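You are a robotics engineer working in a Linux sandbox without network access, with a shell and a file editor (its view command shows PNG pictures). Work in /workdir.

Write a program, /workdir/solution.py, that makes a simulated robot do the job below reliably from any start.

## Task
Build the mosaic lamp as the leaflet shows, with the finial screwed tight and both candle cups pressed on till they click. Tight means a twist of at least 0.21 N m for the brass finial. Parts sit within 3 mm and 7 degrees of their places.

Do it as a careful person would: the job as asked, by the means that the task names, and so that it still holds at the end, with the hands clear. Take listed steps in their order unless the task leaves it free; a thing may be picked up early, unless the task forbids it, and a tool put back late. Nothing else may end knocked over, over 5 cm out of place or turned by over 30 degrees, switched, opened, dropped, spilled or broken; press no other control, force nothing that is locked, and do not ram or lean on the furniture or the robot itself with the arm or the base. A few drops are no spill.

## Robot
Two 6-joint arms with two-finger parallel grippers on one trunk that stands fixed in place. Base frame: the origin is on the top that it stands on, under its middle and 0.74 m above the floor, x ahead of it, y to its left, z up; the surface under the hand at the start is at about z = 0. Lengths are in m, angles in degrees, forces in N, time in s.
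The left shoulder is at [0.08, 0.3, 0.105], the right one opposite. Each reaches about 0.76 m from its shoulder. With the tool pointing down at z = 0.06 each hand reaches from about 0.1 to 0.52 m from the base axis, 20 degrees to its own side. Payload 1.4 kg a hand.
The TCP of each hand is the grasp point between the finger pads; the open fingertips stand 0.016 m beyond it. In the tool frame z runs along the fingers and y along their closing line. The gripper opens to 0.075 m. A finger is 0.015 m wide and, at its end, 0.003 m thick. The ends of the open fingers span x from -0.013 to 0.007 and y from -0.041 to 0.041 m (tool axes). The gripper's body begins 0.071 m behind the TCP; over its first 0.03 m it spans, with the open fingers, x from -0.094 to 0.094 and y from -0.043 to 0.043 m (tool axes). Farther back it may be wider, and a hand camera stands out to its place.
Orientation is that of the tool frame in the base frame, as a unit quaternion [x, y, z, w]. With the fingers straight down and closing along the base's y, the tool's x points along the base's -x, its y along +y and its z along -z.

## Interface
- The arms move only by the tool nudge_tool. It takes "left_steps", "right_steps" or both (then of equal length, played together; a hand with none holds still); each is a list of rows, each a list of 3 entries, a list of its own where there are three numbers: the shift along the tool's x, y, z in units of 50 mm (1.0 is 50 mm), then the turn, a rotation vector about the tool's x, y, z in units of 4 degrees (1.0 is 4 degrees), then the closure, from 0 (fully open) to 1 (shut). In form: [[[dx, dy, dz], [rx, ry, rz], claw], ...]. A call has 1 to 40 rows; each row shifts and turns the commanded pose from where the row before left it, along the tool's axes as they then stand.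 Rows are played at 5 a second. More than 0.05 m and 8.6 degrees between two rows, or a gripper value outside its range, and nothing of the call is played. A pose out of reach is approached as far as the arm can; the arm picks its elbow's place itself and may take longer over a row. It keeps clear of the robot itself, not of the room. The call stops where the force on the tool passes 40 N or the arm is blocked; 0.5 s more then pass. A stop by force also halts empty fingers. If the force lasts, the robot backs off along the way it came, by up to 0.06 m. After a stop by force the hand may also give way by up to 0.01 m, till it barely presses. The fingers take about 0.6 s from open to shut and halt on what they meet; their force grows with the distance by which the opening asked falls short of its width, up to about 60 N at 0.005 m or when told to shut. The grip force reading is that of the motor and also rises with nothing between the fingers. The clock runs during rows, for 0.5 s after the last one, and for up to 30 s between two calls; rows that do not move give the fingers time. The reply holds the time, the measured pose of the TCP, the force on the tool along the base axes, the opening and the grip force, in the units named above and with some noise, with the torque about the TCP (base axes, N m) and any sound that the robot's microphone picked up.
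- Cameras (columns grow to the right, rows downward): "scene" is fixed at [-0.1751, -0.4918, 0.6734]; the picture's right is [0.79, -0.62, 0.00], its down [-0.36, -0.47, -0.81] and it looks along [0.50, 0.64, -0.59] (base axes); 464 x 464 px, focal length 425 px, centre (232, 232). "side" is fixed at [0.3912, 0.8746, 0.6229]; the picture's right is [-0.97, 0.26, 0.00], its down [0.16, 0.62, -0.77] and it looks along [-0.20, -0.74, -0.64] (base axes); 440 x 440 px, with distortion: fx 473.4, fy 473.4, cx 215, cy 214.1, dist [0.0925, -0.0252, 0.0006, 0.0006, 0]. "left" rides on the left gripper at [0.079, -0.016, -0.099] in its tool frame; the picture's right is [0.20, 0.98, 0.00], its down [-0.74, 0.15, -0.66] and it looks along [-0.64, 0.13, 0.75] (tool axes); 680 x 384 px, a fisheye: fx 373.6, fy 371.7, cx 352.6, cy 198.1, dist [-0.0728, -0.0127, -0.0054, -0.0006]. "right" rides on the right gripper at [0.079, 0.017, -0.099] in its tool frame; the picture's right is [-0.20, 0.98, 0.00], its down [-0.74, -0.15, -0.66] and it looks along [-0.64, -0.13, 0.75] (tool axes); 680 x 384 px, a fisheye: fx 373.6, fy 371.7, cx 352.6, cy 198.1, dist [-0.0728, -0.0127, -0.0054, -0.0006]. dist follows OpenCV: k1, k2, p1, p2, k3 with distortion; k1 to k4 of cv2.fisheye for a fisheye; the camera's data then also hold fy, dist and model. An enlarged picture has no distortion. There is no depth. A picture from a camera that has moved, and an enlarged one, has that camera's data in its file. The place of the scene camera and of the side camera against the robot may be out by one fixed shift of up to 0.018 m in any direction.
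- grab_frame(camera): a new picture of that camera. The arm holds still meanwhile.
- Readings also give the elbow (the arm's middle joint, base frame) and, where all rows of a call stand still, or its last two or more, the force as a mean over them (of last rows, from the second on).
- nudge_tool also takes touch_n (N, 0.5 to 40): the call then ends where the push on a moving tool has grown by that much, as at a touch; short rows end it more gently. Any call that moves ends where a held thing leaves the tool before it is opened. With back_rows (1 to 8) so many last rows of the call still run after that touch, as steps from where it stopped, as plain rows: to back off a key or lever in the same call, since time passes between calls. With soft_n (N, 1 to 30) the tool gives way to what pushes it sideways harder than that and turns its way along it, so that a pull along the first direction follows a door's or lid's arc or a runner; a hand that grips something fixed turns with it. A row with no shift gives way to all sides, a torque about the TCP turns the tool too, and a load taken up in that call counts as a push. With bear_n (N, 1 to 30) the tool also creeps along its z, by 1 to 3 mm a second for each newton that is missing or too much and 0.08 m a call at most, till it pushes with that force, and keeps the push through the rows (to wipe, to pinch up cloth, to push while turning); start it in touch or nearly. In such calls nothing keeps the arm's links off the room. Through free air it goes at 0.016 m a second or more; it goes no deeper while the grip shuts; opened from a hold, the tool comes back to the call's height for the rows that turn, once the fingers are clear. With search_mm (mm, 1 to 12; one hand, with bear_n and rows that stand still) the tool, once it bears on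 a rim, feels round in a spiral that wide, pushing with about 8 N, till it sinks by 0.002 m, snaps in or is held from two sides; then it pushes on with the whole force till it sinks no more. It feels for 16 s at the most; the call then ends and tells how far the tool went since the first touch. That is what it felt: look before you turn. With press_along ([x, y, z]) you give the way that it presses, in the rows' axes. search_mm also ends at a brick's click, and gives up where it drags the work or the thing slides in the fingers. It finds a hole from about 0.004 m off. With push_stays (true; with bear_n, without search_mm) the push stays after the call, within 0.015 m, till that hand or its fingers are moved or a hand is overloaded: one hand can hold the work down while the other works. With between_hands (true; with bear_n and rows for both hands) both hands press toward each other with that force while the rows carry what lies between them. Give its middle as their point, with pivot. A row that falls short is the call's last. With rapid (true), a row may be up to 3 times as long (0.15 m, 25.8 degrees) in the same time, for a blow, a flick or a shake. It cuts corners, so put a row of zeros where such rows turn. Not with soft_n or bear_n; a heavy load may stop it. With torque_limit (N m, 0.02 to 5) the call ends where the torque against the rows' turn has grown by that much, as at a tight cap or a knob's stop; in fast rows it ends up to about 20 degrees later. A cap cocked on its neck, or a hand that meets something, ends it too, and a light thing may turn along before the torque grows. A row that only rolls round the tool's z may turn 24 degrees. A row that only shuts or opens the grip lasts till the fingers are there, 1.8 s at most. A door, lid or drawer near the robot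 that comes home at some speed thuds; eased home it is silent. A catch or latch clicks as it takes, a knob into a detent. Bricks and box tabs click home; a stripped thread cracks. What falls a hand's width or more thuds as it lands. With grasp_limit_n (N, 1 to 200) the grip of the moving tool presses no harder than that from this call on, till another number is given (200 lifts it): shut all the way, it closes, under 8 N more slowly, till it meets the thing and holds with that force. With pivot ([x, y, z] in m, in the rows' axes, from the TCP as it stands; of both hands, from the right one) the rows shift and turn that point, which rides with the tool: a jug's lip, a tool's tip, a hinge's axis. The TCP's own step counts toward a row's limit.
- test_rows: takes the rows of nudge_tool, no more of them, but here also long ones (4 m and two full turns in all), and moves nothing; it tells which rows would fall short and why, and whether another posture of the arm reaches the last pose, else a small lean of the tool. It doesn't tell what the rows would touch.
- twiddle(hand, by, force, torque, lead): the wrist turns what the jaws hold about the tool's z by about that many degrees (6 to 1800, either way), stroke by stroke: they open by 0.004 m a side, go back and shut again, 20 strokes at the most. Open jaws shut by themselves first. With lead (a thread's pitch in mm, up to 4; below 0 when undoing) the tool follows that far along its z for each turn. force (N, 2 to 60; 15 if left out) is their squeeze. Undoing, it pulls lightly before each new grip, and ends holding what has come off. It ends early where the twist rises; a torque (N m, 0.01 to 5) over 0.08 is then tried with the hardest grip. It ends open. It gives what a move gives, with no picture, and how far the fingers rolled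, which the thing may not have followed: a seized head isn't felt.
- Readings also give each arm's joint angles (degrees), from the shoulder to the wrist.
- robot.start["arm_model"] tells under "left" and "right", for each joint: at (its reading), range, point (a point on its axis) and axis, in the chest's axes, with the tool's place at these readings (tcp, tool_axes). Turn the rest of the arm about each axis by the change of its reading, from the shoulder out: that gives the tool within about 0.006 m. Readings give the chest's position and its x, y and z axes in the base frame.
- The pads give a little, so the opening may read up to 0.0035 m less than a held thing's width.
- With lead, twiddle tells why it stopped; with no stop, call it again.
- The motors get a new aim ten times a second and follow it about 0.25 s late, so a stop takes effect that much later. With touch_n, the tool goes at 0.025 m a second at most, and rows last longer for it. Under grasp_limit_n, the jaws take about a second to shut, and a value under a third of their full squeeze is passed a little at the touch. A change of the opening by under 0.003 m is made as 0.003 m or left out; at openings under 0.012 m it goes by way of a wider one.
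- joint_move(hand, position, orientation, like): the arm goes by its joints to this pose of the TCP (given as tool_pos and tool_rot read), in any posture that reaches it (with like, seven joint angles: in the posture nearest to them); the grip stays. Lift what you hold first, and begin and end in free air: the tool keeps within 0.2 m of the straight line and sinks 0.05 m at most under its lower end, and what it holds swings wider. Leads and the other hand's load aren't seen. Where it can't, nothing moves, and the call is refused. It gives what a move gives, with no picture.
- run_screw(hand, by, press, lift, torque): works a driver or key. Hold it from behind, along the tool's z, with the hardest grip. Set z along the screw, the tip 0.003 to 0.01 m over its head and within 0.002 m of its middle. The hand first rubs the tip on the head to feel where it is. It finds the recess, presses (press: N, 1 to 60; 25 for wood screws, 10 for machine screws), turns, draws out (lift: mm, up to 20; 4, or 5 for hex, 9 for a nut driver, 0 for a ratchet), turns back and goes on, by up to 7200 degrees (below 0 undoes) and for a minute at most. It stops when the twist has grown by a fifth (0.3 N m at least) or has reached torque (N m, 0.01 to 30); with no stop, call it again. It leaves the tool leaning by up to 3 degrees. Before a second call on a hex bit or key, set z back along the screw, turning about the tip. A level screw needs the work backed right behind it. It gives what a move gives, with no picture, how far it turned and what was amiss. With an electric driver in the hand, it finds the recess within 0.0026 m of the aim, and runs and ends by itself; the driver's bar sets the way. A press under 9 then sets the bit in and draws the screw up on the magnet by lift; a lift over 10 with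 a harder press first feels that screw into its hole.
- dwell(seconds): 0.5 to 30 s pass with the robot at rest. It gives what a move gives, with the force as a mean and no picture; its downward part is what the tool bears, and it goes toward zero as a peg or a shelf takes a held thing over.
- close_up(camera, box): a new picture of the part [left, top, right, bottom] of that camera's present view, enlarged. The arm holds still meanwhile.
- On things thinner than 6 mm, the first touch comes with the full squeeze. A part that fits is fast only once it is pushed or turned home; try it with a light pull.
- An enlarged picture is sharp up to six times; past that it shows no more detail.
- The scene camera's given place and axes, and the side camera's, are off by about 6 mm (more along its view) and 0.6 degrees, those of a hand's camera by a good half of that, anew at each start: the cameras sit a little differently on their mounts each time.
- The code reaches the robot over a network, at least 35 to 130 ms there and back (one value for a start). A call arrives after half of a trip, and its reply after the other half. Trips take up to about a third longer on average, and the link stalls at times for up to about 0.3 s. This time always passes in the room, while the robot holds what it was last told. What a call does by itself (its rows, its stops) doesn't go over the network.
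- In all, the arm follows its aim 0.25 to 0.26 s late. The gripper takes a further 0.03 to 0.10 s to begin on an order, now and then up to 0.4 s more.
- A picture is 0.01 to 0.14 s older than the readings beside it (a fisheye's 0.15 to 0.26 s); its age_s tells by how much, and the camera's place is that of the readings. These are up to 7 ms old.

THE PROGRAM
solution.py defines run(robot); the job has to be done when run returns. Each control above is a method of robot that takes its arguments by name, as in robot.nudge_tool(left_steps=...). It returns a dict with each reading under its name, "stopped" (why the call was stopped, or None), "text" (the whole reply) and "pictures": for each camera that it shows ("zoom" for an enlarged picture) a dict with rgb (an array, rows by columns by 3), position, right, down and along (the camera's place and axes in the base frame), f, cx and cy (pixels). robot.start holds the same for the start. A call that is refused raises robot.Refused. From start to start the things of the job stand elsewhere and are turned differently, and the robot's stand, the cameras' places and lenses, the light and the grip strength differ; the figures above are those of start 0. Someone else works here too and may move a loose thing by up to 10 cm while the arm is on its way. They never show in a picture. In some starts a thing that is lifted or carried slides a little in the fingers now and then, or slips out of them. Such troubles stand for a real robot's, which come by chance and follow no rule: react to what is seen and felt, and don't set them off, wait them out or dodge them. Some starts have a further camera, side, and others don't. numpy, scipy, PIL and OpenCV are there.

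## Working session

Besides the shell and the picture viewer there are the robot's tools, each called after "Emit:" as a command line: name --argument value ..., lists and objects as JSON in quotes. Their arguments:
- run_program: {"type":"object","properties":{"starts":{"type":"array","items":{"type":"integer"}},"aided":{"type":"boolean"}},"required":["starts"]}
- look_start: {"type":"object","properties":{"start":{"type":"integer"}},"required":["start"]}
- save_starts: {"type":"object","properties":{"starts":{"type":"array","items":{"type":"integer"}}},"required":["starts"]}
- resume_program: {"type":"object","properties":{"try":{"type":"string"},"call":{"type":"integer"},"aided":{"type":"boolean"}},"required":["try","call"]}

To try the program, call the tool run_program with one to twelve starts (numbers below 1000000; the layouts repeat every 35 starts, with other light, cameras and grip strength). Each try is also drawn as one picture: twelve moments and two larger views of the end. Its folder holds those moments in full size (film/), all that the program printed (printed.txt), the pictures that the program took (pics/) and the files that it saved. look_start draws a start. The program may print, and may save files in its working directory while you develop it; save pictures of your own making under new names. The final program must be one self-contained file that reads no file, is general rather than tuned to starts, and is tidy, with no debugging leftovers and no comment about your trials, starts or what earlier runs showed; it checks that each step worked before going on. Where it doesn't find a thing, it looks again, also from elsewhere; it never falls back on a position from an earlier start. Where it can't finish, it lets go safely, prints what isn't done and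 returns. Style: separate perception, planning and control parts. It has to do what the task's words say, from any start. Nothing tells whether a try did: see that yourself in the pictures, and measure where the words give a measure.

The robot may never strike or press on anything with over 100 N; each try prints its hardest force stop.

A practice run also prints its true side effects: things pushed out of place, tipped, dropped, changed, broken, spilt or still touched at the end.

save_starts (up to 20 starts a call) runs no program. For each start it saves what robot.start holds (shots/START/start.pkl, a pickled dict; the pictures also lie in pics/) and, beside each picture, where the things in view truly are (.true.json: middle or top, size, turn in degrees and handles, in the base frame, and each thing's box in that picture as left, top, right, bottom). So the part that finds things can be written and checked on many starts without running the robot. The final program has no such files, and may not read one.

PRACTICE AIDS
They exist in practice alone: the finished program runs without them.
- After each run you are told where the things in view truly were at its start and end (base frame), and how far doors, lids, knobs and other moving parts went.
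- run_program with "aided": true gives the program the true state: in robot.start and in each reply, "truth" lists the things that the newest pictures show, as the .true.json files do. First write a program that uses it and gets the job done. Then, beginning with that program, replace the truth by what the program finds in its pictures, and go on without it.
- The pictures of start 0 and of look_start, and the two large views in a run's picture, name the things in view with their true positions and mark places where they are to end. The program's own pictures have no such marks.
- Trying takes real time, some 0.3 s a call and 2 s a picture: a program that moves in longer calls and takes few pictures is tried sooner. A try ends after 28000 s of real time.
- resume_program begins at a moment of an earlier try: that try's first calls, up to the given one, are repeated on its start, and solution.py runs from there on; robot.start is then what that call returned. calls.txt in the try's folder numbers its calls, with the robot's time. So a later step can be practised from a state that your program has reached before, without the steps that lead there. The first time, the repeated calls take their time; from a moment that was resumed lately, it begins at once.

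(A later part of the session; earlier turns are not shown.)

```bash
cd /workdir && cat src/00_head.py src/10_geometry.py src/20_shapes.py src/21_parts.py
```

```text
"""Builds the mosaic lamp of the leaflet with a two-armed robot.

The hand cameras find every part by fitting its outline.  The same fits calibrate the
arms, so that the true place of the fingers, of what they hold and of the lamp is known
to a fraction of a millimetre.  Each step is checked before the next one begins.

Parts of this file: geometry, perception, planning, control, the job.
Lengths are in metres and angles in radians, unless a name or a comment says otherwise.
"""
from copy import copy
from dataclasses import dataclass, field
from itertools import product

import cv2
import numpy as np
from scipy.linalg import block_diag
from scipy.spatial import ConvexHull
from scipy.spatial.transform import Rotation

MM = 0.001
DEG = np.pi / 180
UP = np.array([0.0, 0.0, 1.0])
HANDS = ("left", "right")


# ======================================================================================
# Geometry: poses and the arms' kinematics
# ======================================================================================

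def pose(position=(0, 0, 0), turn=None):
    """A 4 x 4 pose from a position and a rotation vector or matrix."""
    result = np.eye(4)
    result[:3, 3] = position
    if turn is not None:
        turn = np.asarray(turn, float)
        result[:3, :3] = turn if turn.ndim == 2 else cv2.Rodrigues(turn)[0]
    return result


def inverse(frame):
    return pose(-frame[:3, :3].T @ frame[:3, 3], frame[:3, :3].T)


def apply(frame, points):
    return np.asarray(points) @ frame[:3, :3].T + frame[:3, 3]


def moved(frame, shift, turn=(0, 0, 0)):
    """The pose shifted, and turned about its own origin, along its parent's axes."""
    return pose(frame[:3, 3] + shift, pose(turn=turn)[:3, :3] @ frame[:3, :3])


def difference(a, b):
    """The shift and turn, as one 6-vector, that bring pose b to pose a (see moved)."""
    turn = Rotation.from_matrix(a[:3, :3] @ b[:3, :3].T).as_rotvec()
    return np.r_[a[:3, 3] - b[:3, 3], turn]


def unit(vectors):
    return vectors / np.maximum(np.linalg.norm(vectors, axis=-1, keepdims=True), 1e-12)


def length(vector):
    return float(np.linalg.norm(vector))


def turn_between(a, b):
    """The shortest rotation vector that turns direction a into direction b."""
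    axis = np.cross(a, b)
    return unit(axis) * np.arctan2(length(axis), np.dot(a, b))


def tilt_of(frame):
    return float(np.arccos(np.clip(frame[2, 2], -1, 1)))


def yaw_of(frame):
    return float(np.arctan2(frame[1, 0], frame[0, 0]))


def wrap(angle, period=2 * np.pi):
    return (angle + period / 2) % period - period / 2


def covariance(shift, turn):
    return np.diag([shift] * 3 + [turn] * 3) ** 2


def lever(arm):
    """Maps a shift and turn about one point to the same motion about a point `arm` away."""
    result = np.eye(6)
    result[:3, 3:] = np.cross(arm, np.eye(3))
    return result


# Joint angles count from: upper arm upright, forearm ahead, fingers down.  Each link is
# the way to a joint from the one before, and that joint's axis.
ARM_BASE = {"left": np.array([0.06, 0.3, 0.105]), "right": np.array([0.06, -0.3, 0.105])}
LINKS = (((0, 0, 0), 2), ((0.02, 0, 0), 1), ((0, 0, 0.264), 1), ((0.245, 0, 0.06), 1),
         ((0, 0, -0.074), 0), ((0, 0, 0), 2))
FLANGE = pose((-0.044, 0, -0.1663), np.diag([-1.0, 1.0, -1.0]))
JOINT_LOW = np.array([-148, -88, -88, -178, -88, -118]) * DEG
JOINT_HIGH = np.array([148, 118, 85, -2, 88, 118]) * DEG


def arm_chain(hand, joints):
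    """The tool's pose, and a point on each joint's axis with that axis."""
    frame, points, axes = pose(ARM_BASE[hand]), [], []
    for angle, (way, axis) in zip(joints, LINKS):
        frame = frame @ pose(way, np.eye(3)[axis] * angle)
        points.append(frame[:3, 3])
        axes.append(frame[:3, axis])
    return frame @ FLANGE, np.array(points), np.array(axes)


def tool_pose(hand, joints):
    return arm_chain(hand, joints)[0]


def jacobian(hand, joints):
    """The tool's shift and turn for each joint's turn (6 x 6)."""
    tool, points, axes = arm_chain(hand, joints)
    return np.vstack([np.cross(axes, tool[:3, 3] - points).T, axes.T])


def weight_levers(hand, joints):
    """The lever with which the hand's weight turns each joint."""
    tool, points, axes = arm_chain(hand, joints)
    return -np.cross(axes, apply(tool, (-0.04, 0, -0.085)) - points)[:, 2]


def joints_for(hand, tool):
    """The elbow-up joint angles for a tool pose, or None if it is too far away."""
    wrist = tool @ inverse(FLANGE)
    x, y, z = wrist[:3, 3] - ARM_BASE[hand]
    swing = np.arctan2(y, x)
    rest = pose(turn=-swing * UP)[:3, :3] @ wrist[:3, :3]
    pitch = np.arctan2(rest[0, 2], rest[2, 2])
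    upper, fore, drop = (length(LINKS[i][0]) for i in (2, 3, 4))
    out = np.hypot(x, y) - LINKS[1][0][0] + drop * np.sin(pitch)
    up = z + drop * np.cos(pitch)
    reach = np.hypot(out, up)
    if not 0.05 < reach < upper + fore - 0.002:
        return None
    shoulder = np.arctan2(out, up) - np.arccos(
        (upper ** 2 + reach ** 2 - fore ** 2) / (2 * upper * reach))
    forearm = np.arctan2(LINKS[3][0][2], LINKS[3][0][0]) - np.arctan2(
        up - upper * np.cos(shoulder), out - upper * np.sin(shoulder))
    return np.array([swing, shoulder, forearm - shoulder, pitch - forearm,
                     -np.arcsin(np.clip(rest[1, 2], -1, 1)), np.arctan2(rest[1, 0], rest[1, 1])])


def joint_room(joints):
    """How far the joint nearest to its end is from it; below 0 if out of reach."""
    if joints is None:
        return -np.pi
    return float(min((joints - JOINT_LOW).min(), (JOINT_HIGH - joints).min()))


# ======================================================================================
# Geometry: solids and the edges that they show
# ======================================================================================

class Lathe:
    """A solid of revolution about z.

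    The profile lists (radius, height) in mm, from the bottom outward, upward and inward.
    A third number marks a corner that shows as an edge, and says how round it is, in mm.
    """
    CELL, BORDER = 0.1 * MM, 6 * MM

    def __init__(self, profile, x=0.0, blur=0.1):
        self.origin = np.array([x * MM, 0, 0])
        self.corners = np.array([corner[:2] for corner in profile]) * MM
        self.blur = blur * MM
        self.radius, self.top = self.corners.max(0)
        self.bottom = self.corners[:, 1].min()
        circle = np.linspace(0, 2 * np.pi, 16, endpoint=False)
        self.hull = self.origin + np.array([(r * np.cos(angle), r * np.sin(angle), z)
                                            for r, z in self.corners for angle in circle])
        sides = np.roll(self.corners, -1, 0) - self.corners
        normals = unit(sides[:, ::-1] * [1, -1])
        rings, walls = [], []
        for i, (r, z) in enumerate(self.corners):
            sharp = len(profile[i]) > 2
            for angle in np.linspace(0, 2 * np.pi, int(2 * np.pi * r / MM), endpoint=False):
                rings.append([r, z, angle, *normals[i - 1], *normals[i], sharp,
                              profile[i][2] * MM if sharp else self.blur])
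                rings[-1].append(i)  #DEV
            count = round(length(sides[i]) / MM) if normals[i, 0] > 0.05 else 0
            for share in (np.arange(count) + 0.5) / max(count, 1):
                walls.append([*(self.corners[i] + share * sides[i]), *normals[i]])
                walls[-1].append(i + share)  #DEV
        self.rings, self.walls = np.array(rings).T, np.array(walls).T
        self.tags, self.rings, self.walls = (self.rings[-1], self.walls[-1]), self.rings[:-1], self.walls[:-1]  #DEV
        size = (self.corners.max(0) - [0, self.bottom] + 2 * self.BORDER) / self.CELL
        solid = np.zeros(size[::-1].astype(int), np.uint8)
        outline = (self.corners - [0, self.bottom] + self.BORDER) / self.CELL
        outline[self.corners[:, 0] == 0, 0] = 0
        cv2.fillPoly(solid, [outline.round().astype(np.int32)], 1)
        self.depths = self.CELL * (cv2.distanceTransform(1 - solid, cv2.DIST_L2, 5)
                                   - cv2.distanceTransform(solid, cv2.DIST_L2, 5))

    def distance(self, points):
        """Distance from the surface, below 0 inside; it levels off at BORDER."""
        x, y, z = np.moveaxis(points - self.origin, -1, 0)
        rows, columns = self.depths.shape
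        row = np.clip((z - self.bottom + self.BORDER) / self.CELL + 0.5, 0, rows - 1)
        column = np.clip((np.hypot(x, y) + self.BORDER) / self.CELL + 0.5, 0, columns - 1)
        return self.depths[row.astype(int), column.astype(int)]

    def edges(self, eye):
        """Rows of point, direction and blur along the edges and the outline seen from eye."""
        x, y, height = eye - self.origin
        away, bearing = max(np.hypot(x, y), 1e-6), np.arctan2(y, x)
        r, z, angle, r1, z1, r2, z2, sharp, blur = self.rings
        out, up = away * np.cos(angle - bearing) - r, height - z
        before, after = r1 * out + z1 * up > 0, r2 * out + z2 * up > 0
        cos, sin = np.cos(angle), np.sin(angle)
        found = [np.c_[r * cos, r * sin, z, -sin, cos, 0 * r, blur]
                 [np.where(sharp > 0, before | after, before != after)]]
        tags = [self.tags[0][np.where(sharp > 0, before | after, before != after)]]  #DEV
        r, z, nr, nz = self.walls
        grazing = (nr * r - nz * (height - z)) / (nr * away)
        for side in (-1, 1):
            angle = bearing + side * np.arccos(np.clip(grazing, -1, 1))
            cos, sin = np.cos(angle), np.sin(angle)
            found.append(np.c_[r * cos, r * sin, z, -nz * cos, -nz * sin, nr,
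                               0 * r + self.blur][abs(grazing) < 1])
            tags.append(self.tags[1][abs(grazing) < 1])  #DEV
        found = np.vstack(found)
        found[:, :3] += self.origin
        found = np.c_[found, np.concatenate(tags) + 100 * self.number]  #DEV
        return found

    def hides(self, points, eye, margin):
        """Which points the solid, grown by margin, hides from the eye."""
        centre = self.origin + UP * (self.top + self.bottom) / 2
        extent = np.hypot(self.radius, (self.top - self.bottom) / 2) + abs(margin)
        rays = unit(eye - points)
        middle = ((centre - points) * rays).sum(1)
        miss = np.linalg.norm(points + rays * middle[:, None] - centre, axis=1)
        half = np.sqrt(np.maximum(extent ** 2 - miss ** 2, 0))
        near = np.maximum(middle - half, 3 * abs(margin))
        far = np.minimum(middle + half, np.linalg.norm(eye - points, axis=1))
        hit = far > near
        steps = near[hit, None] + np.outer((far - near)[hit], np.linspace(0, 1, 48) ** 1.5)
        hit[hit] = (self.distance(points[hit, None] + rays[hit, None] * steps[..., None])
                    < margin).any(1)
        return hit


class Block:
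    """A convex solid, given by its corners in mm, and the lines on it that show as edges."""

    def __init__(self, corners, lines=(), blur=0.1):
        self.hull = np.array(corners, float) * MM
        self.planes = np.unique(ConvexHull(self.hull).equations.round(7), axis=0)
        self.lines = np.reshape([np.r_[start + share * (end - start), unit(end - start), blur * MM]
                                 for start, end in np.array(lines, float) * MM
                                 for share in np.linspace(0.1, 0.9, round(length(end - start) / MM))],
                                (-1, 7))
        self.lines = np.c_[self.lines, -np.ones(len(self.lines))]  #DEV

    def edges(self, eye):
        return self.lines

    def hides(self, points, eye, margin):
        """Which points the solid, grown by margin, hides from the eye."""
        outside = points @ self.planes[:, :3].T + self.planes[:, 3] - margin
        leaving = (eye - points) @ self.planes[:, :3].T + 1e-15
        enter = np.where(leaving < 0, -outside / leaving, 0).max(1, initial=0)
        return enter < np.where(leaving > 0, -outside / leaving, 1).min(1, initial=1)


class Shape:
    """Solids that move as one.  It looks alike after each turn_period; 0 means round."""

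    def __init__(self, *solids, turn_period=0.0):
        self.solids, self.turn_period = solids, turn_period
        self.hull = np.vstack([solid.hull for solid in solids])
        self.height = self.hull[:, 2].max()
        self.radius = np.hypot(*self.hull[:, :2].T).max()
        self.middle = UP * self.height / 2
        for k, solid in enumerate(solids): solid.number = k  #DEV

    def edges(self, eye, most):
        found = thinned(np.vstack([solid.edges(eye) for solid in self.solids]), most)
        return found[~self.hides(found[:, :3], eye, -0.25 * MM)]

    def hides(self, points, eye, margin):
        return np.any([solid.hides(points, eye, margin) for solid in self.solids], axis=0)


def thinned(rows, most):
    return rows[np.linspace(0, len(rows) - 1, min(len(rows), most)).astype(int)]


# ======================================================================================
# Geometry: the lamp's parts and the gripper (sizes in mm)
# ======================================================================================

def bead(radius, height, bore, chamfer):
    limit = np.arcsin(height / 2 / radius)
    ball = [(radius * np.cos(a), height / 2 + radius * np.sin(a))
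            for a in np.linspace(-limit, limit, 15)]
    return Shape(Lathe([(bore, chamfer, 0.05), (bore + chamfer, 0, 0.05), (*ball[0], 0.05),
                        *ball[1:-1], (*ball[-1], 0.05), (bore + chamfer, height, 0.05),
                        (bore, height - chamfer, 0.05)]))


def square_bar(side, bottom, top, blur):
    """A square bar that shows its upright edges and those of its top."""
    low, high = ([(x * side / 2, y * side / 2, z) for x, y in ((1, 1), (-1, 1), (-1, -1), (1, -1))]
                 for z in (bottom, top))
    return Block(low + high, [*zip(low, high), *zip(high, high[1:] + high[:1])], blur)


PEG_X = 80
PAD = [(0, 0), (13, 0), (13, 12, 0.05), (3.7, 12, 0.2), (3.7, 20, 0.1), (2.4, 21.5, 0.05), (0, 21.5)]
SHAPES = {
    "foot": Shape(
        Lathe([(0, 0.4), (62, 0.4), (62, 7.8, 0.05), (56, 11, 0.1), (51.8, 17), (42, 22.8),
               (33, 25, 0.1), (32, 29, 0.05), (0, 29)], blur=0.3),
        square_bar(8, 29, 121, blur=0.2),
        Lathe([(0, 121), (3.8, 121), (3.8, 157), (3.0, 159, 0.05), (0, 159)], blur=0.2),
        turn_period=90 * DEG),
    "bell": Shape(Lathe([(6.35, 0), (28, 0), (28, 9, 0.05), (24.5, 13.2), (20.4, 20.8), (14.8, 27.4),
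                         (13, 32, 0.05), (7.85, 32, 0.05), (6.35, 30.5, 0.05)], blur=0.15)),
    "blue bead": bead(21, 34, 6.35, 1.5),
    "collar": Shape(Lathe([(6.35, 1.5, 0.05), (7.85, 0, 0.05), (14, 0), (17, 2, 0.05), (17, 10, 0.05),
                           (14, 12), (7.85, 12, 0.05), (6.35, 10.5, 0.05)], blur=0.15)),
    "bracket": Shape(
        Lathe([(0, 0), (13, 0), (13.5, 3), (13.5, 13), (13, 16, 0.05), (0, 16)], blur=0.3),
        Lathe(PAD, -PEG_X, blur=0.2), Lathe(PAD, PEG_X, blur=0.2),
        square_bar(8.7, 15.9, 16, blur=0.05), turn_period=180 * DEG),
    "red bead": bead(15.5, 24, 4.5, 1.2),
    "finial": Shape(Lathe([(0, 0), (10.9, 0), (14.1, 5.4), (14.1, 16.8, 0.4), (4.7, 26.6, 0.1),
                           (5.9, 30.6, 0.05), (0, 39.3)], blur=0.3)),
    "cup": Shape(Lathe([(0, 0), (11, 0), (11, 12), (27, 15.5), (28, 27, 0.05), (25.3, 27, 0.05),
                        (24.6, 18, 0.1), (18.9, 18, 0.1), (18.9, 16.5), (0, 16.5)], blur=0.2)),
    "candle": Shape(Lathe([(0, 0), (18, 0), (18, 31, 0.05), (17.3, 32, 0.05), (0, 32)])),
    "shade": Shape(Lathe([(0, 0), (22.4, 0), (23, 8), (27.1, 20), (29, 34), (27.9, 48),
                          (24.4, 61), (22.3, 62), (22.3, 70, 0.05), (19.6, 70, 0.05), (19.6, 1),
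                          (0, 1)], blur=0.4)),
}

OPEN = 0.075
CAMERA_MOUNT = {"left": pose((0.079, -0.0164, -0.0995), (-0.5999, -0.4874, 1.3041)),
                "right": pose((0.079, 0.0164, -0.0995), (-0.5142, -0.6328, 1.6901))}


def gripper_shape(opening):
    """The fingers and the plate behind them as a hand's camera sees them, in the tool's frame."""
    solids = [Block(list(product((-90, 9), (-70, 70), (-61, -85))))]
    for side in (-1, 1):
        tip, nail, heel, waist, shoulder, web, root, base, back = [1, side, 1] * (np.array([
            (6.1, 0, 15.2), (7, 2.5, 15.4), (-6.7, 0, 14.7), (7.3, 7.2, -12.3), (7.3, 22.7, -49.2),
            (-52.3, 1.9, -41.1), (7.3, 2.4, -64), (7.3, 23, -64), (-71, 2.4, -64)])
            + [0, opening / 2 / MM, 0])
        solids.append(Block([tip, nail, heel, waist, root, back],
                            [(nail, waist), (tip, heel), (heel, web), (tip, nail)]))
        solids.append(Block([waist, shoulder, base, root, back], [(waist, shoulder)]))
    return Shape(*solids, turn_period=360 * DEG)
```

```bash
cd /workdir && cat src/30_vision.py src/31_search.py
```

```text
# ======================================================================================
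# Perception: fitting shapes to pictures
# ======================================================================================

class Picture:
    """One picture of a hand camera, plain (fisheye) or enlarged, with its lens."""

    def __init__(self, data):
        self.rgb = np.asarray(data["rgb"], np.uint8)
        self.focal = np.array([data["f"], data.get("fy", data["f"])], float)
        self.centre = np.array([data["cx"], data["cy"]], float) - 0.8
        self.size = np.array(self.rgb.shape[1::-1])
        self.angles = np.linspace(0, 1.3, 400)
        if data.get("model") == "fisheye":
            self.radii = self.angles * np.polyval([*data["dist"][::-1], 1], self.angles ** 2)
        else:
            self.radii = np.tan(self.angles)
        self.read_pose = pose(data["position"], Rotation.from_matrix(np.c_[data["right"], data["down"], data["along"]]).as_matrix())  #DEV
        self.gradients = {}

    def project(self, points):
        """Pixels of points given in the camera's frame."""
        across = np.maximum(np.hypot(points[..., 0], points[..., 1]), 1e-12)
        radius = np.interp(np.arctan2(across, points[..., 2]), self.angles, self.radii)
        return self.centre + self.focal * points[..., :2] * (radius / across)[..., None]

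    def rays(self, pixels):
        flat = (pixels - self.centre) / self.focal
        angle = np.interp(np.linalg.norm(flat, axis=-1), self.radii, self.angles)[..., None]
        return np.concatenate([unit(flat) * np.sin(angle), np.cos(angle)], -1)

    def shows(self, points, border=4):
        pixels = self.project(points)
        inside = (pixels > border) & (pixels < self.size - 1 - border)
        return inside.all(-1) & (unit(points)[..., 2] > 0.6)

    def box_round(self, points):
        """A square round those of the points that are in view; None if it takes up the view."""
        pixels = self.project(points[self.shows(points, -10)])
        side = max(np.ptp(pixels, axis=0).max() + 40, 140) if len(pixels) else np.inf
        if side > self.size.min():
            return None
        corner = np.clip((pixels.min(0) + pixels.max(0) - side) / 2, 0, self.size - side)
        return [int(value) for value in (*corner, *(corner.astype(int) + side))]

    def edge_strength(self, pixels, normals, blur):
        """How much more the colour changes across than along each given edge, per pixel."""
        if blur not in self.gradients:
            smooth = cv2.GaussianBlur(np.sqrt(self.rgb + np.float32(20)), (0, 0), blur)
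            dx, dy = (cv2.Scharr(smooth, -1, *order, scale=blur / 32) for order in ((1, 0), (0, 1)))
            self.gradients[blur] = np.dstack([(dx * dx - dy * dy).sum(2), (2 * dx * dy).sum(2)])
        tensor = cv2.remap(self.gradients[blur], pixels.astype(np.float32), None, cv2.INTER_CUBIC)
        x, y = normals[..., 0], normals[..., 1]
        return np.sqrt(np.maximum(tensor[..., 0] * (x * x - y * y) + tensor[..., 1] * 2 * x * y, 0))


@dataclass
class Fit:
    """A shape's pose in a camera's frame, as one picture shows it."""
    pose: np.ndarray
    root: np.ndarray      # root @ difference(other pose, pose) + rest is the misfit in sigmas
    rest: np.ndarray
    score: float          # the share of the edges in view that were found
    seen: float           # the share of the edges that nothing else hides


class Outline:
    """The edges that a shape shows at a pose in a picture; screens are (thing, pose)."""

    def __init__(self, picture, shape, at, screens, most=300):
        edges = shape.edges(inverse(at)[:3, 3], 2 * most)
        points = apply(at, edges[:, :3])
        free = picture.shows(points)
        for screen, where in screens:
            back = inverse(where)
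            free[free] = ~screen.hides(apply(back, points[free]), back[:3, 3], 0.8 * MM)
        self.picture, self.seen = picture, free.mean()
        self.edges = thinned(edges[free], most)

    def at(self, frame):
        """Pixels, normals, their change with the pose, and pixels per metre of the edges."""
        points = apply(frame, self.edges[:, :3])
        pixels = self.picture.project(points)
        slopes = (self.picture.project(points[:, None] + 1e-5 * np.eye(3)) - pixels[:, None]) / 1e-5
        along = np.einsum("ni,nij->nj", self.edges[:, 3:6] @ frame[:3, :3].T, slopes)
        normals = unit(along[:, ::-1] * [1, -1])
        by_shift = np.einsum("nij,nj->ni", slopes, normals)
        change = np.c_[by_shift, np.cross(points - frame[:3, 3], by_shift)]
        return pixels, normals, change, np.linalg.norm(by_shift, axis=1)


def slide_to_edges(outline, at, reach):
    """The pose slid across the line of sight, by up to reach, to where edges match best."""
    picture = outline.picture
    pixels, normals, _, scale = outline.at(at)
    pick = slice(None, None, max(1, len(pixels) // 120))
    span = reach * np.median(scale)
    blur = 1.0 if span < 24 else 2.0 if span < 60 else 3.0
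    steps = np.arange(-np.ceil(span / blur), np.ceil(span / blur) + 1) * blur
    shifts = np.array([s for s in product(steps, steps) if np.hypot(*s) <= span + blur])
    strength = picture.edge_strength(pixels[pick, None] + shifts, normals[pick, None], blur)
    match = (strength / (strength + 0.6)).mean(0)
    best = shifts[np.argmax(match * (1 - 0.15 * (shifts ** 2).sum(1) / (span + blur) ** 2))]
    middle = apply(at, outline.edges[:, :3].mean(0))
    return moved(at, picture.rays(picture.project(middle) + best) * length(middle) - middle)


def nearest_edges(picture, pixels, normals, window, blur):
    """For each model edge the way, in pixels along its normal, to an edge, and its strength."""
    steps = np.linspace(-1.5, 1.5, 25) * window[:, None]
    strength = picture.edge_strength(pixels[:, None] + steps[..., None] * normals[:, None],
                                     normals[:, None], blur)
    left, middle, right = strength[:, :-2], strength[:, 1:-1], strength[:, 2:]
    appeal = np.sqrt(middle) * np.exp(-0.5 * (steps[:, 1:-1] / window[:, None]) ** 2)
    appeal *= (middle >= left) & (middle > right)
    best = np.arange(len(pixels)), appeal.argmax(1)
    bend = np.maximum(2 * middle[best] - left[best] - right[best], 1e-6)
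    way = steps[:, 1:-1][best] + np.clip((right[best] - left[best]) / bend, -1, 1) * window / 16
    return way, middle[best] * (appeal[best] > 0)


def model_error(at, pixels, scale):
    """The covariance of a fit's errors that do not average out over its edges."""
    size = length(pixels.std(0))
    along = at[:3, 3] * (0.002 + 0.2 / size)
    across = 0.05 * MM + 0.15 / np.median(scale)
    return block_diag(np.outer(along, along) + across ** 2 * np.eye(3),
                      (0.2 * DEG + 0.4 / size) ** 2 * np.eye(3))


def fit_shape(picture, shape, guess, spread, screens=(), reach=0.0):
    """Fits a shape to a picture, from a guessed pose in the camera's frame.

    spread is the guess's covariance (6 x 6) and reach how far to look across the line of
    sight first.  Gives None if too little of the shape is in view.
    """
    at, prior = guess, np.linalg.inv(spread)
    outline = Outline(picture, shape, at, screens)
    if reach and len(outline.edges) >= 20:
        at = slide_to_edges(outline, at, reach)
    for window, renew in ((1.0, reach > 0), (0.8, False), (0.5, True), (0.3, False), (0.2, True),
                          (0.15, False), (0.15, False)):
        if renew:
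            outline = Outline(picture, shape, at, screens)
        if len(outline.edges) < 20:
            return None
        pixels, normals, change, scale = outline.at(at)
        blur = outline.edges[:, 6] * scale
        way, strength = nearest_edges(picture, pixels, normals,
                                      1 + window * (1 + MM * scale) + blur, 0.7 if window < 0.6 else 1.0)
        sigma = np.hypot(0.3 + 0.3 * window * (1 + MM * scale), blur)
        clear = strength ** 2 / (strength ** 2 + 0.2 ** 2)
        step, off = np.zeros(6), difference(at, guess)
        for _ in range(4):
            agree = 1 / (1 + ((way - change @ step) / (1.5 * sigma)) ** 2) ** 2
            rows = change * (0.1 * clear * agree / sigma ** 2)[:, None]
            knowledge = rows.T @ change
            step = np.linalg.solve(knowledge + prior, rows.T @ way - prior @ off)
        at = moved(at, step[:3], step[3:])
    root = np.linalg.cholesky(knowledge + np.diag([1, 1, 1, 0.01, 0.01, 0.01])).T
    rest = np.linalg.solve(root.T, knowledge @ step - rows.T @ way)
    doubt = np.linalg.inv(np.linalg.cholesky(
        np.eye(6) + root @ model_error(at, pixels, scale) @ root.T))
    fit = Fit(at, doubt @ root, doubt @ rest, float((clear * np.sqrt(agree)).mean()), outline.seen)
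    fit.dbg = (outline, pixels, normals, way, strength, agree * clear, change, step)  #DEV
    return fit


# ======================================================================================
# Perception: searching a picture for parts
# ======================================================================================

SEARCH_CELL = 0.03
COLOUR_OF = {"blue bead": "blue", "red bead": "red", "candle": "white", "shade": "blue"}


def colour_mask(picture, colour):
    red, green, blue = np.moveaxis(cv2.blur(picture.rgb, (3, 3)) + np.float32(6), 2, 0)
    return {"brass": (blue < 0.62 * green) & (red > 0.85 * green) & (red < 2.2 * green),
            "blue": (blue > 1.3 * red) & (blue > 1.05 * green),
            "red": (red > 1.8 * green) & (red > 1.8 * blue),
            "white": (green > 70) & (blue > 0.66 * red) & (red > 0.8 * green)}[colour]


def outline_match(picture, camera, shape, at, placings):
    """How well edges back the outline that a shape has at a pose, for placings near that."""
    edges = shape.edges(apply(inverse(at), camera[:3, 3]), 90)
    seen = inverse(camera) @ placings
    points, along = (np.einsum("kij,nj->nki", seen[:, :3, :3], edges[:, i:i + 3]) for i in (0, 3))
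    pixels = picture.project(points + seen[:, :3, 3])
    ahead = picture.project(points + seen[:, :3, 3] + MM * along) - pixels
    strength = picture.edge_strength(pixels, unit(ahead[..., ::-1] * [1, -1]), 1.5)
    return (strength / (strength + 0.6)).mean(0)


def likely_places(picture, camera, kind, spots, is_vacant):
    """The likeliest upright poses of a part near the given spots, by colour and outline."""
    shape = SHAPES[kind]
    core = Shape(shape.solids[0])
    mask = colour_mask(picture, COLOUR_OF.get(kind, "brass")).astype(np.float32)
    probes = core.middle + 0.75 * (thinned(core.hull, 23) - core.middle)
    share = 0.6 if kind == "candle" else 0.35
    steps = np.arange(-SEARCH_CELL / 2, SEARCH_CELL / 2, 2 * MM)
    cell = np.array(list(product(steps, steps, [0])))
    back, found = inverse(camera), []
    for spot in spots[picture.shows(apply(back, spots + core.middle), -20)]:
        pixels = picture.project(apply(back, (spot + cell)[:, None] + probes)).astype(np.float32)
        places = spot + cell[cv2.remap(mask, pixels, None, cv2.INTER_NEAREST).mean(1) > share]
        if len(places):
            placings = np.tile(np.eye(4), (len(places), 1, 1))
            placings[:, :3, 3] = places
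            match = outline_match(picture, camera, core, pose(spot), placings)
            found.append((match.max(), places[match.argmax()]))
    peaks = []
    for match, place in sorted(found, key=lambda entry: -entry[0]):
        if (len(peaks) < 3 and match > 0.22 and is_vacant(place, core.radius)
                and all(length(place - peak) > 1.6 * core.radius for peak in peaks)):
            peaks.append(place)
    for place in peaks:
        turned = [pose(place, yaw * UP) for yaw in np.arange(0, shape.turn_period or DEG, 4 * DEG)]
        yield max(turned, key=lambda at: outline_match(picture, camera, shape, at, at[None])[0])


def fit_fingers(picture, hand, opening):
    """Fits the tool's pose in its own camera's frame, by the fingers' outline."""
    shape, mount = gripper_shape(opening), CAMERA_MOUNT[hand]
    across, along = np.arange(-7, 7.1, 0.7) * MM, np.arange(-14, 14.1, 1.4) * MM
    placings = np.array([pose(mount[:3, :3] @ shift) for shift in product(across, across, along)])
    match = outline_match(picture, mount, shape, np.eye(4), placings)
    return fit_shape(picture, shape, inverse(mount) @ placings[match.argmax()],
                     covariance(5 * MM, 0.3 * DEG))
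```

```bash
cd /workdir && cat src/35_map.py src/38_scene.py
```

```text
# ======================================================================================
# Perception: one estimate of the arms' errors and the parts' places, from all pictures
# ======================================================================================

@dataclass(eq=False)
class View:
    """Where a picture was taken: the joints as read, and the unknowns for their play."""
    hand: str
    joints: np.ndarray
    play: np.ndarray


@dataclass(eq=False)
class Mark:
    """A pose at which something stands still: a first guess, and the unknowns that mend it."""
    guess: np.ndarray
    unknowns: np.ndarray


@dataclass(eq=False)
class Sighting:
    """A mark (or with none, the hand's own fingers) as fitted in a view."""
    view: View
    mark: Mark
    fit: Fit
    linear: tuple = None


class Estimate:
    """Least squares over all sightings.

    For each arm it holds the offsets of its joints, their sag, and the errors in the pose
    of its base and of its camera.  Poses in the room that come from here are true ones.
    """
    ARM_SIGMAS = np.r_[np.array([1.5, 0.7, 0.7, 2.5, 1.5, 2.5]) * DEG,
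                       1e-6, 0.01, 0.01, 0.04, 0.04, 0.04,
                       np.array([10, 8, 5]) * MM, np.array([0.3, 0.3, 0.3]) * DEG,
                       np.array([2.2, 2.2, 4.5]) * MM, np.array([0.2, 0.2, 0.2]) * DEG]
    PLAY_SIGMAS = np.array([0.13, 0.05, 0.05, 0.1, 0.1, 0.12]) * DEG
    USUAL_SAG = np.array([0, 0.016, 0.005, 0.11, 0.11, 0.05])

    def __init__(self):
        self.values, self.sigmas, self.spread = np.zeros(0), np.zeros(0), np.zeros((0, 0))
        self.arms = {hand: self.new_unknowns(self.ARM_SIGMAS) for hand in HANDS}
        self.sightings = []

    def new_unknowns(self, sigmas):
        self.values = np.r_[self.values, np.zeros(len(sigmas))]
        self.sigmas = np.r_[self.sigmas, sigmas]
        self.spread = block_diag(self.spread, np.diag(sigmas) ** 2)
        return np.arange(len(self.values) - len(sigmas), len(self.values))

    def new_view(self, hand, joints):
        return View(hand, joints, self.new_unknowns(self.PLAY_SIGMAS))

    def new_mark(self, guess, sigmas):
        return Mark(guess, self.new_unknowns(sigmas))

    def place(self, mark):
        return moved(mark.guess, *self.values[mark.unknowns].reshape(2, 3))

    def base(self, hand):
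        shift, turn = self.values[self.arms[hand][12:18]].reshape(2, 3)
        return pose(ARM_BASE[hand] + shift, turn) @ pose(-ARM_BASE[hand])

    def mount(self, hand):
        return CAMERA_MOUNT[hand] @ pose(*self.values[self.arms[hand][18:]].reshape(2, 3))

    def joint_errors(self, hand, joints, view=None):
        offsets, sag = self.values[self.arms[hand][:12]].reshape(2, 6)
        play = self.values[view.play] if view else 0
        return offsets + (self.USUAL_SAG + sag) * weight_levers(hand, joints) + play

    def tool(self, hand, joints, view=None):
        """The tool's true pose at these readings, with the joints' play as in the view."""
        return self.base(hand) @ tool_pose(hand, joints + self.joint_errors(hand, joints, view))

    def joints(self, hand, tool, view=None):
        """The readings at which the tool truly has this pose, or None."""
        joints = joints_for(hand, inverse(self.base(hand)) @ tool)
        if joints is None:
            return None
        return joints - self.joint_errors(hand, joints - self.values[self.arms[hand][:6]], view)

    def camera(self, view):
        return self.tool(view.hand, view.joints, view) @ self.mount(view.hand)

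    def predict(self, view, mark):
        """A mark's pose in the camera's frame, the unknowns behind it and its slopes by them."""
        hand, arm = view.hand, self.arms[view.hand]
        if mark is None:
            seen = inverse(self.mount(hand))
            return seen, arm[18:], -lever(seen[:3, 3])
        back, place = inverse(self.camera(view)), self.place(mark)
        seen, into_camera = back @ place, block_diag(back[:3, :3], back[:3, :3])
        joints = view.joints + self.joint_errors(hand, view.joints, view)
        by_joints = (lever(place[:3, 3] - self.tool(hand, view.joints, view)[:3, 3])
                     @ jacobian(hand, joints))
        by_arm = np.c_[by_joints, by_joints, by_joints * weight_levers(hand, view.joints),
                       lever(place[:3, 3] - ARM_BASE[hand])]
        return (seen, np.r_[view.play, arm, mark.unknowns],
                np.c_[-into_camera @ by_arm, -lever(seen[:3, 3]), into_camera])

    def expect(self, view, mark):
        """A mark's pose in the camera's frame, and its covariance."""
        seen, unknowns, slopes = self.predict(view, mark)
        return seen, slopes @ self.spread[np.ix_(unknowns, unknowns)] @ slopes.T

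    def surprise(self, view, mark, fit):
        """By how many sigmas a fit differs from what was expected of the mark."""
        seen, spread = self.expect(view, mark)
        misfit = fit.root @ difference(seen, fit.pose) + fit.rest
        return np.sqrt(misfit @ np.linalg.solve(np.eye(6) + fit.root @ spread @ fit.root.T, misfit))

    def add(self, view, mark, fit):
        self.sightings.append(Sighting(view, mark, fit))
        for _ in range(6):
            if self.improve() < 0.001:
                break

    def improve(self):
        """One robust Gauss-Newton step; gives its size."""
        knowledge, pull = np.diag(self.sigmas ** -2), -self.values / self.sigmas ** 2
        for sighting in self.sightings:
            is_new = sighting.linear is None
            unknowns, misfit, slopes = self.misfit(sighting)
            weight = 1 if is_new else 1 / (1 + misfit @ misfit / 25)
            knowledge[np.ix_(unknowns, unknowns)] += weight * slopes.T @ slopes
            pull[unknowns] -= weight * slopes.T @ misfit
        scale = np.outer(self.sigmas, self.sigmas)
        self.spread = np.linalg.inv(knowledge * scale) * scale
        step = self.spread @ pull
        self.values = self.values + step
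        return abs(step).max()

    def misfit(self, sighting):
        """A sighting's unknowns, misfit and slopes; worked out anew when the unknowns change."""
        if sighting.linear:
            unknowns, values, misfit, slopes = sighting.linear
            if abs(self.values[unknowns] - values).max() < 0.003:
                return unknowns, misfit + slopes @ (self.values[unknowns] - values), slopes
        fit = sighting.fit
        seen, unknowns, slopes = self.predict(sighting.view, sighting.mark)
        misfit, slopes = fit.root @ difference(seen, fit.pose) + fit.rest, fit.root @ slopes
        sighting.linear = unknowns, self.values[unknowns], misfit, slopes
        return unknowns, misfit, slopes


# ======================================================================================
# Perception: where the parts are
# ======================================================================================

TRAY_FLOOR = 4 * MM
TABLE_SPOTS = np.array(list(product(np.arange(0.06, 0.56, SEARCH_CELL),
                                    np.arange(-0.72, 0.73, SEARCH_CELL), [TRAY_FLOOR])))
FOUND_SCORE, KEPT_SCORE = 0.47, 0.4


@dataclass(eq=False)
class Part:
    kind: str
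    mark: Mark = None         # None while the part is in a hand or its place is not known
    built_in: bool = False

    @property
    def shape(self):
        return SHAPES[self.kind]


@dataclass(eq=False)
class Look:
    """A picture, its view, and the shapes of the hand and its load in the camera's frame."""
    picture: Picture
    view: View
    hand_shapes: list
    sighted: set = field(default_factory=set)


class Scene:
    """Keeps the parts' places up to date from the looks that it is given."""

    def __init__(self, kinds):
        self.estimate = Estimate()
        self.parts = [Part(kind) for kind in kinds]
        self.work_area = []

    def first(self, kind):
        return next(part for part in self.parts if part.kind == kind)

    def known(self):
        return [part for part in self.parts if part.mark]

    def place(self, part):
        return self.estimate.place(part.mark)

    def assume(self, part, at, across, height, tilt):
        """Starts a part's place afresh from a guess and its sigmas."""
        yaw = 5 * DEG if part.shape.turn_period else 1e-4
        part.mark = self.estimate.new_mark(at, [across, across, height, tilt, tilt, yaw])

    def screens(self, look, part, seen):
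        """All that may hide some of a part with this pose in the camera's frame."""
        def cone(shape, at):
            rays = unit(apply(at, shape.hull))
            middle = unit(rays.mean(0))
            return middle, np.arccos((rays @ middle).min())

        back, found = inverse(self.estimate.camera(look.view)), list(look.hand_shapes)
        middle, width = cone(part.shape, seen)
        for other in self.known():
            at = back @ self.place(other)
            other_middle, other_width = cone(other.shape, at)
            if other is not part and middle @ other_middle > np.cos(width + other_width):
                found.append((other.shape, at))
        return found

    def fit(self, look, part, slack=0.0):
        """Fits a part near where it is expected; None if that is mostly out of view."""
        guess, spread = self.estimate.expect(look.view, part.mark)
        if look.picture.shows(apply(guess, part.shape.hull)).mean() < 0.25:
            return None
        reach = min(2.5 * np.sqrt(spread[0, 0] + spread[1, 1]), 0.025) + slack
        spread = 3 * spread + covariance(MM + slack / 2, 0.3 * DEG)
        fit = fit_shape(look.picture, part.shape, guess, spread,
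                        self.screens(look, part, guess), reach)
        if fit: dev_fit(look, part.kind, fit, self.estimate.surprise(look.view, part.mark, fit))  #DEV
        return fit if fit and fit.seen > 0.25 else None

    def keep(self, look, part, fit):
        self.estimate.add(look.view, part.mark, fit)
        look.sighted.add(part)

    def calibrate(self, look):
        """Refines the estimate by the parts that the look shows where they are expected."""
        def coverage(part):
            seen = self.estimate.predict(look.view, part.mark)[0]
            return look.picture.shows(apply(seen, part.shape.hull), 20).mean() - length(seen[:3, 3])

        for part in sorted(set(self.known()) - look.sighted, key=coverage, reverse=True):
            fit = self.fit(look, part)
            if (fit and fit.score > FOUND_SCORE and fit.seen > 0.5
                    and self.estimate.surprise(look.view, part.mark, fit) < 5):
                self.keep(look, part, fit)

    def calibrate_fingers(self, look, opening):
        fit = fit_fingers(look.picture, look.view.hand, opening)
        if fit: dev_fit(look, "fingers", fit, self.estimate.surprise(look.view, None, fit))  #DEV
        if fit and fit.score > 0.6:
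            self.estimate.add(look.view, None, fit)

    def follow(self, look, part, slack):
        """Finds a part that may have shifted by up to slack; tells whether it did."""
        fit = self.fit(look, part, slack)
        if not fit or fit.score < KEPT_SCORE:
            return False
        if self.estimate.surprise(look.view, part.mark, fit) > 4.5:
            self.assume(part, self.place(part), 0.01, 2 * MM, 0.5 * DEG)
        self.keep(look, part, fit)
        return True

    def discover(self, look, part, height=0.5 * MM):
        """Searches a look for a part that stands anywhere; height is the sigma of its z."""
        camera = self.estimate.camera(look.view)
        spots = TABLE_SPOTS - UP * (TRAY_FLOOR if part.kind == "foot" else 0)
        spots = spots[np.linalg.norm(spots - camera[:3, 3], axis=1) < 0.48]
        best = None
        for at in likely_places(look.picture, camera, part.kind, spots, self.is_vacant):
            self.assume(part, at, 3 * MM, max(height, 2 * MM), 0.1 * DEG)
            fit, part.mark = self.fit(look, part), None
            needed = 0.6 if part.kind == "foot" else 0.85
            if fit and fit.seen > needed and fit.score > (best[1].score if best else FOUND_SCORE):
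                best = at, fit
        if best:
            self.assume(part, best[0], 0.05, height, 0.1 * DEG)
            self.keep(look, part, best[1])
        return best is not None

    def is_vacant(self, point, radius):
        """Whether something round could stand there beside the known parts."""
        return all(length((apply(self.place(part), solid.origin) - point)[:2])
                   > 0.8 * (radius + solid.radius)
                   for part in self.known() if self.place(part)[2, 3] < 0.02
                   for solid in part.shape.solids if isinstance(solid, Lathe))

    def measure_grip(self, look, part, grip):
        """The pose of a held part in the tool's frame, from a guess; None if it isn't seen."""
        mount = self.estimate.mount(look.view.hand)
        seen, screens = inverse(mount) @ grip, look.hand_shapes[:1]
        for reach in (6 * MM, 0, 0):
            fit = fit_shape(look.picture, part.shape, seen, covariance(3 * MM, 4 * DEG), screens, reach)
            if fit is None:
                return None
            seen = fit.pose
        dev_fit(look, "held " + part.kind, fit, 0)  #DEV
        return mount @ seen if fit.score > KEPT_SCORE else None
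```

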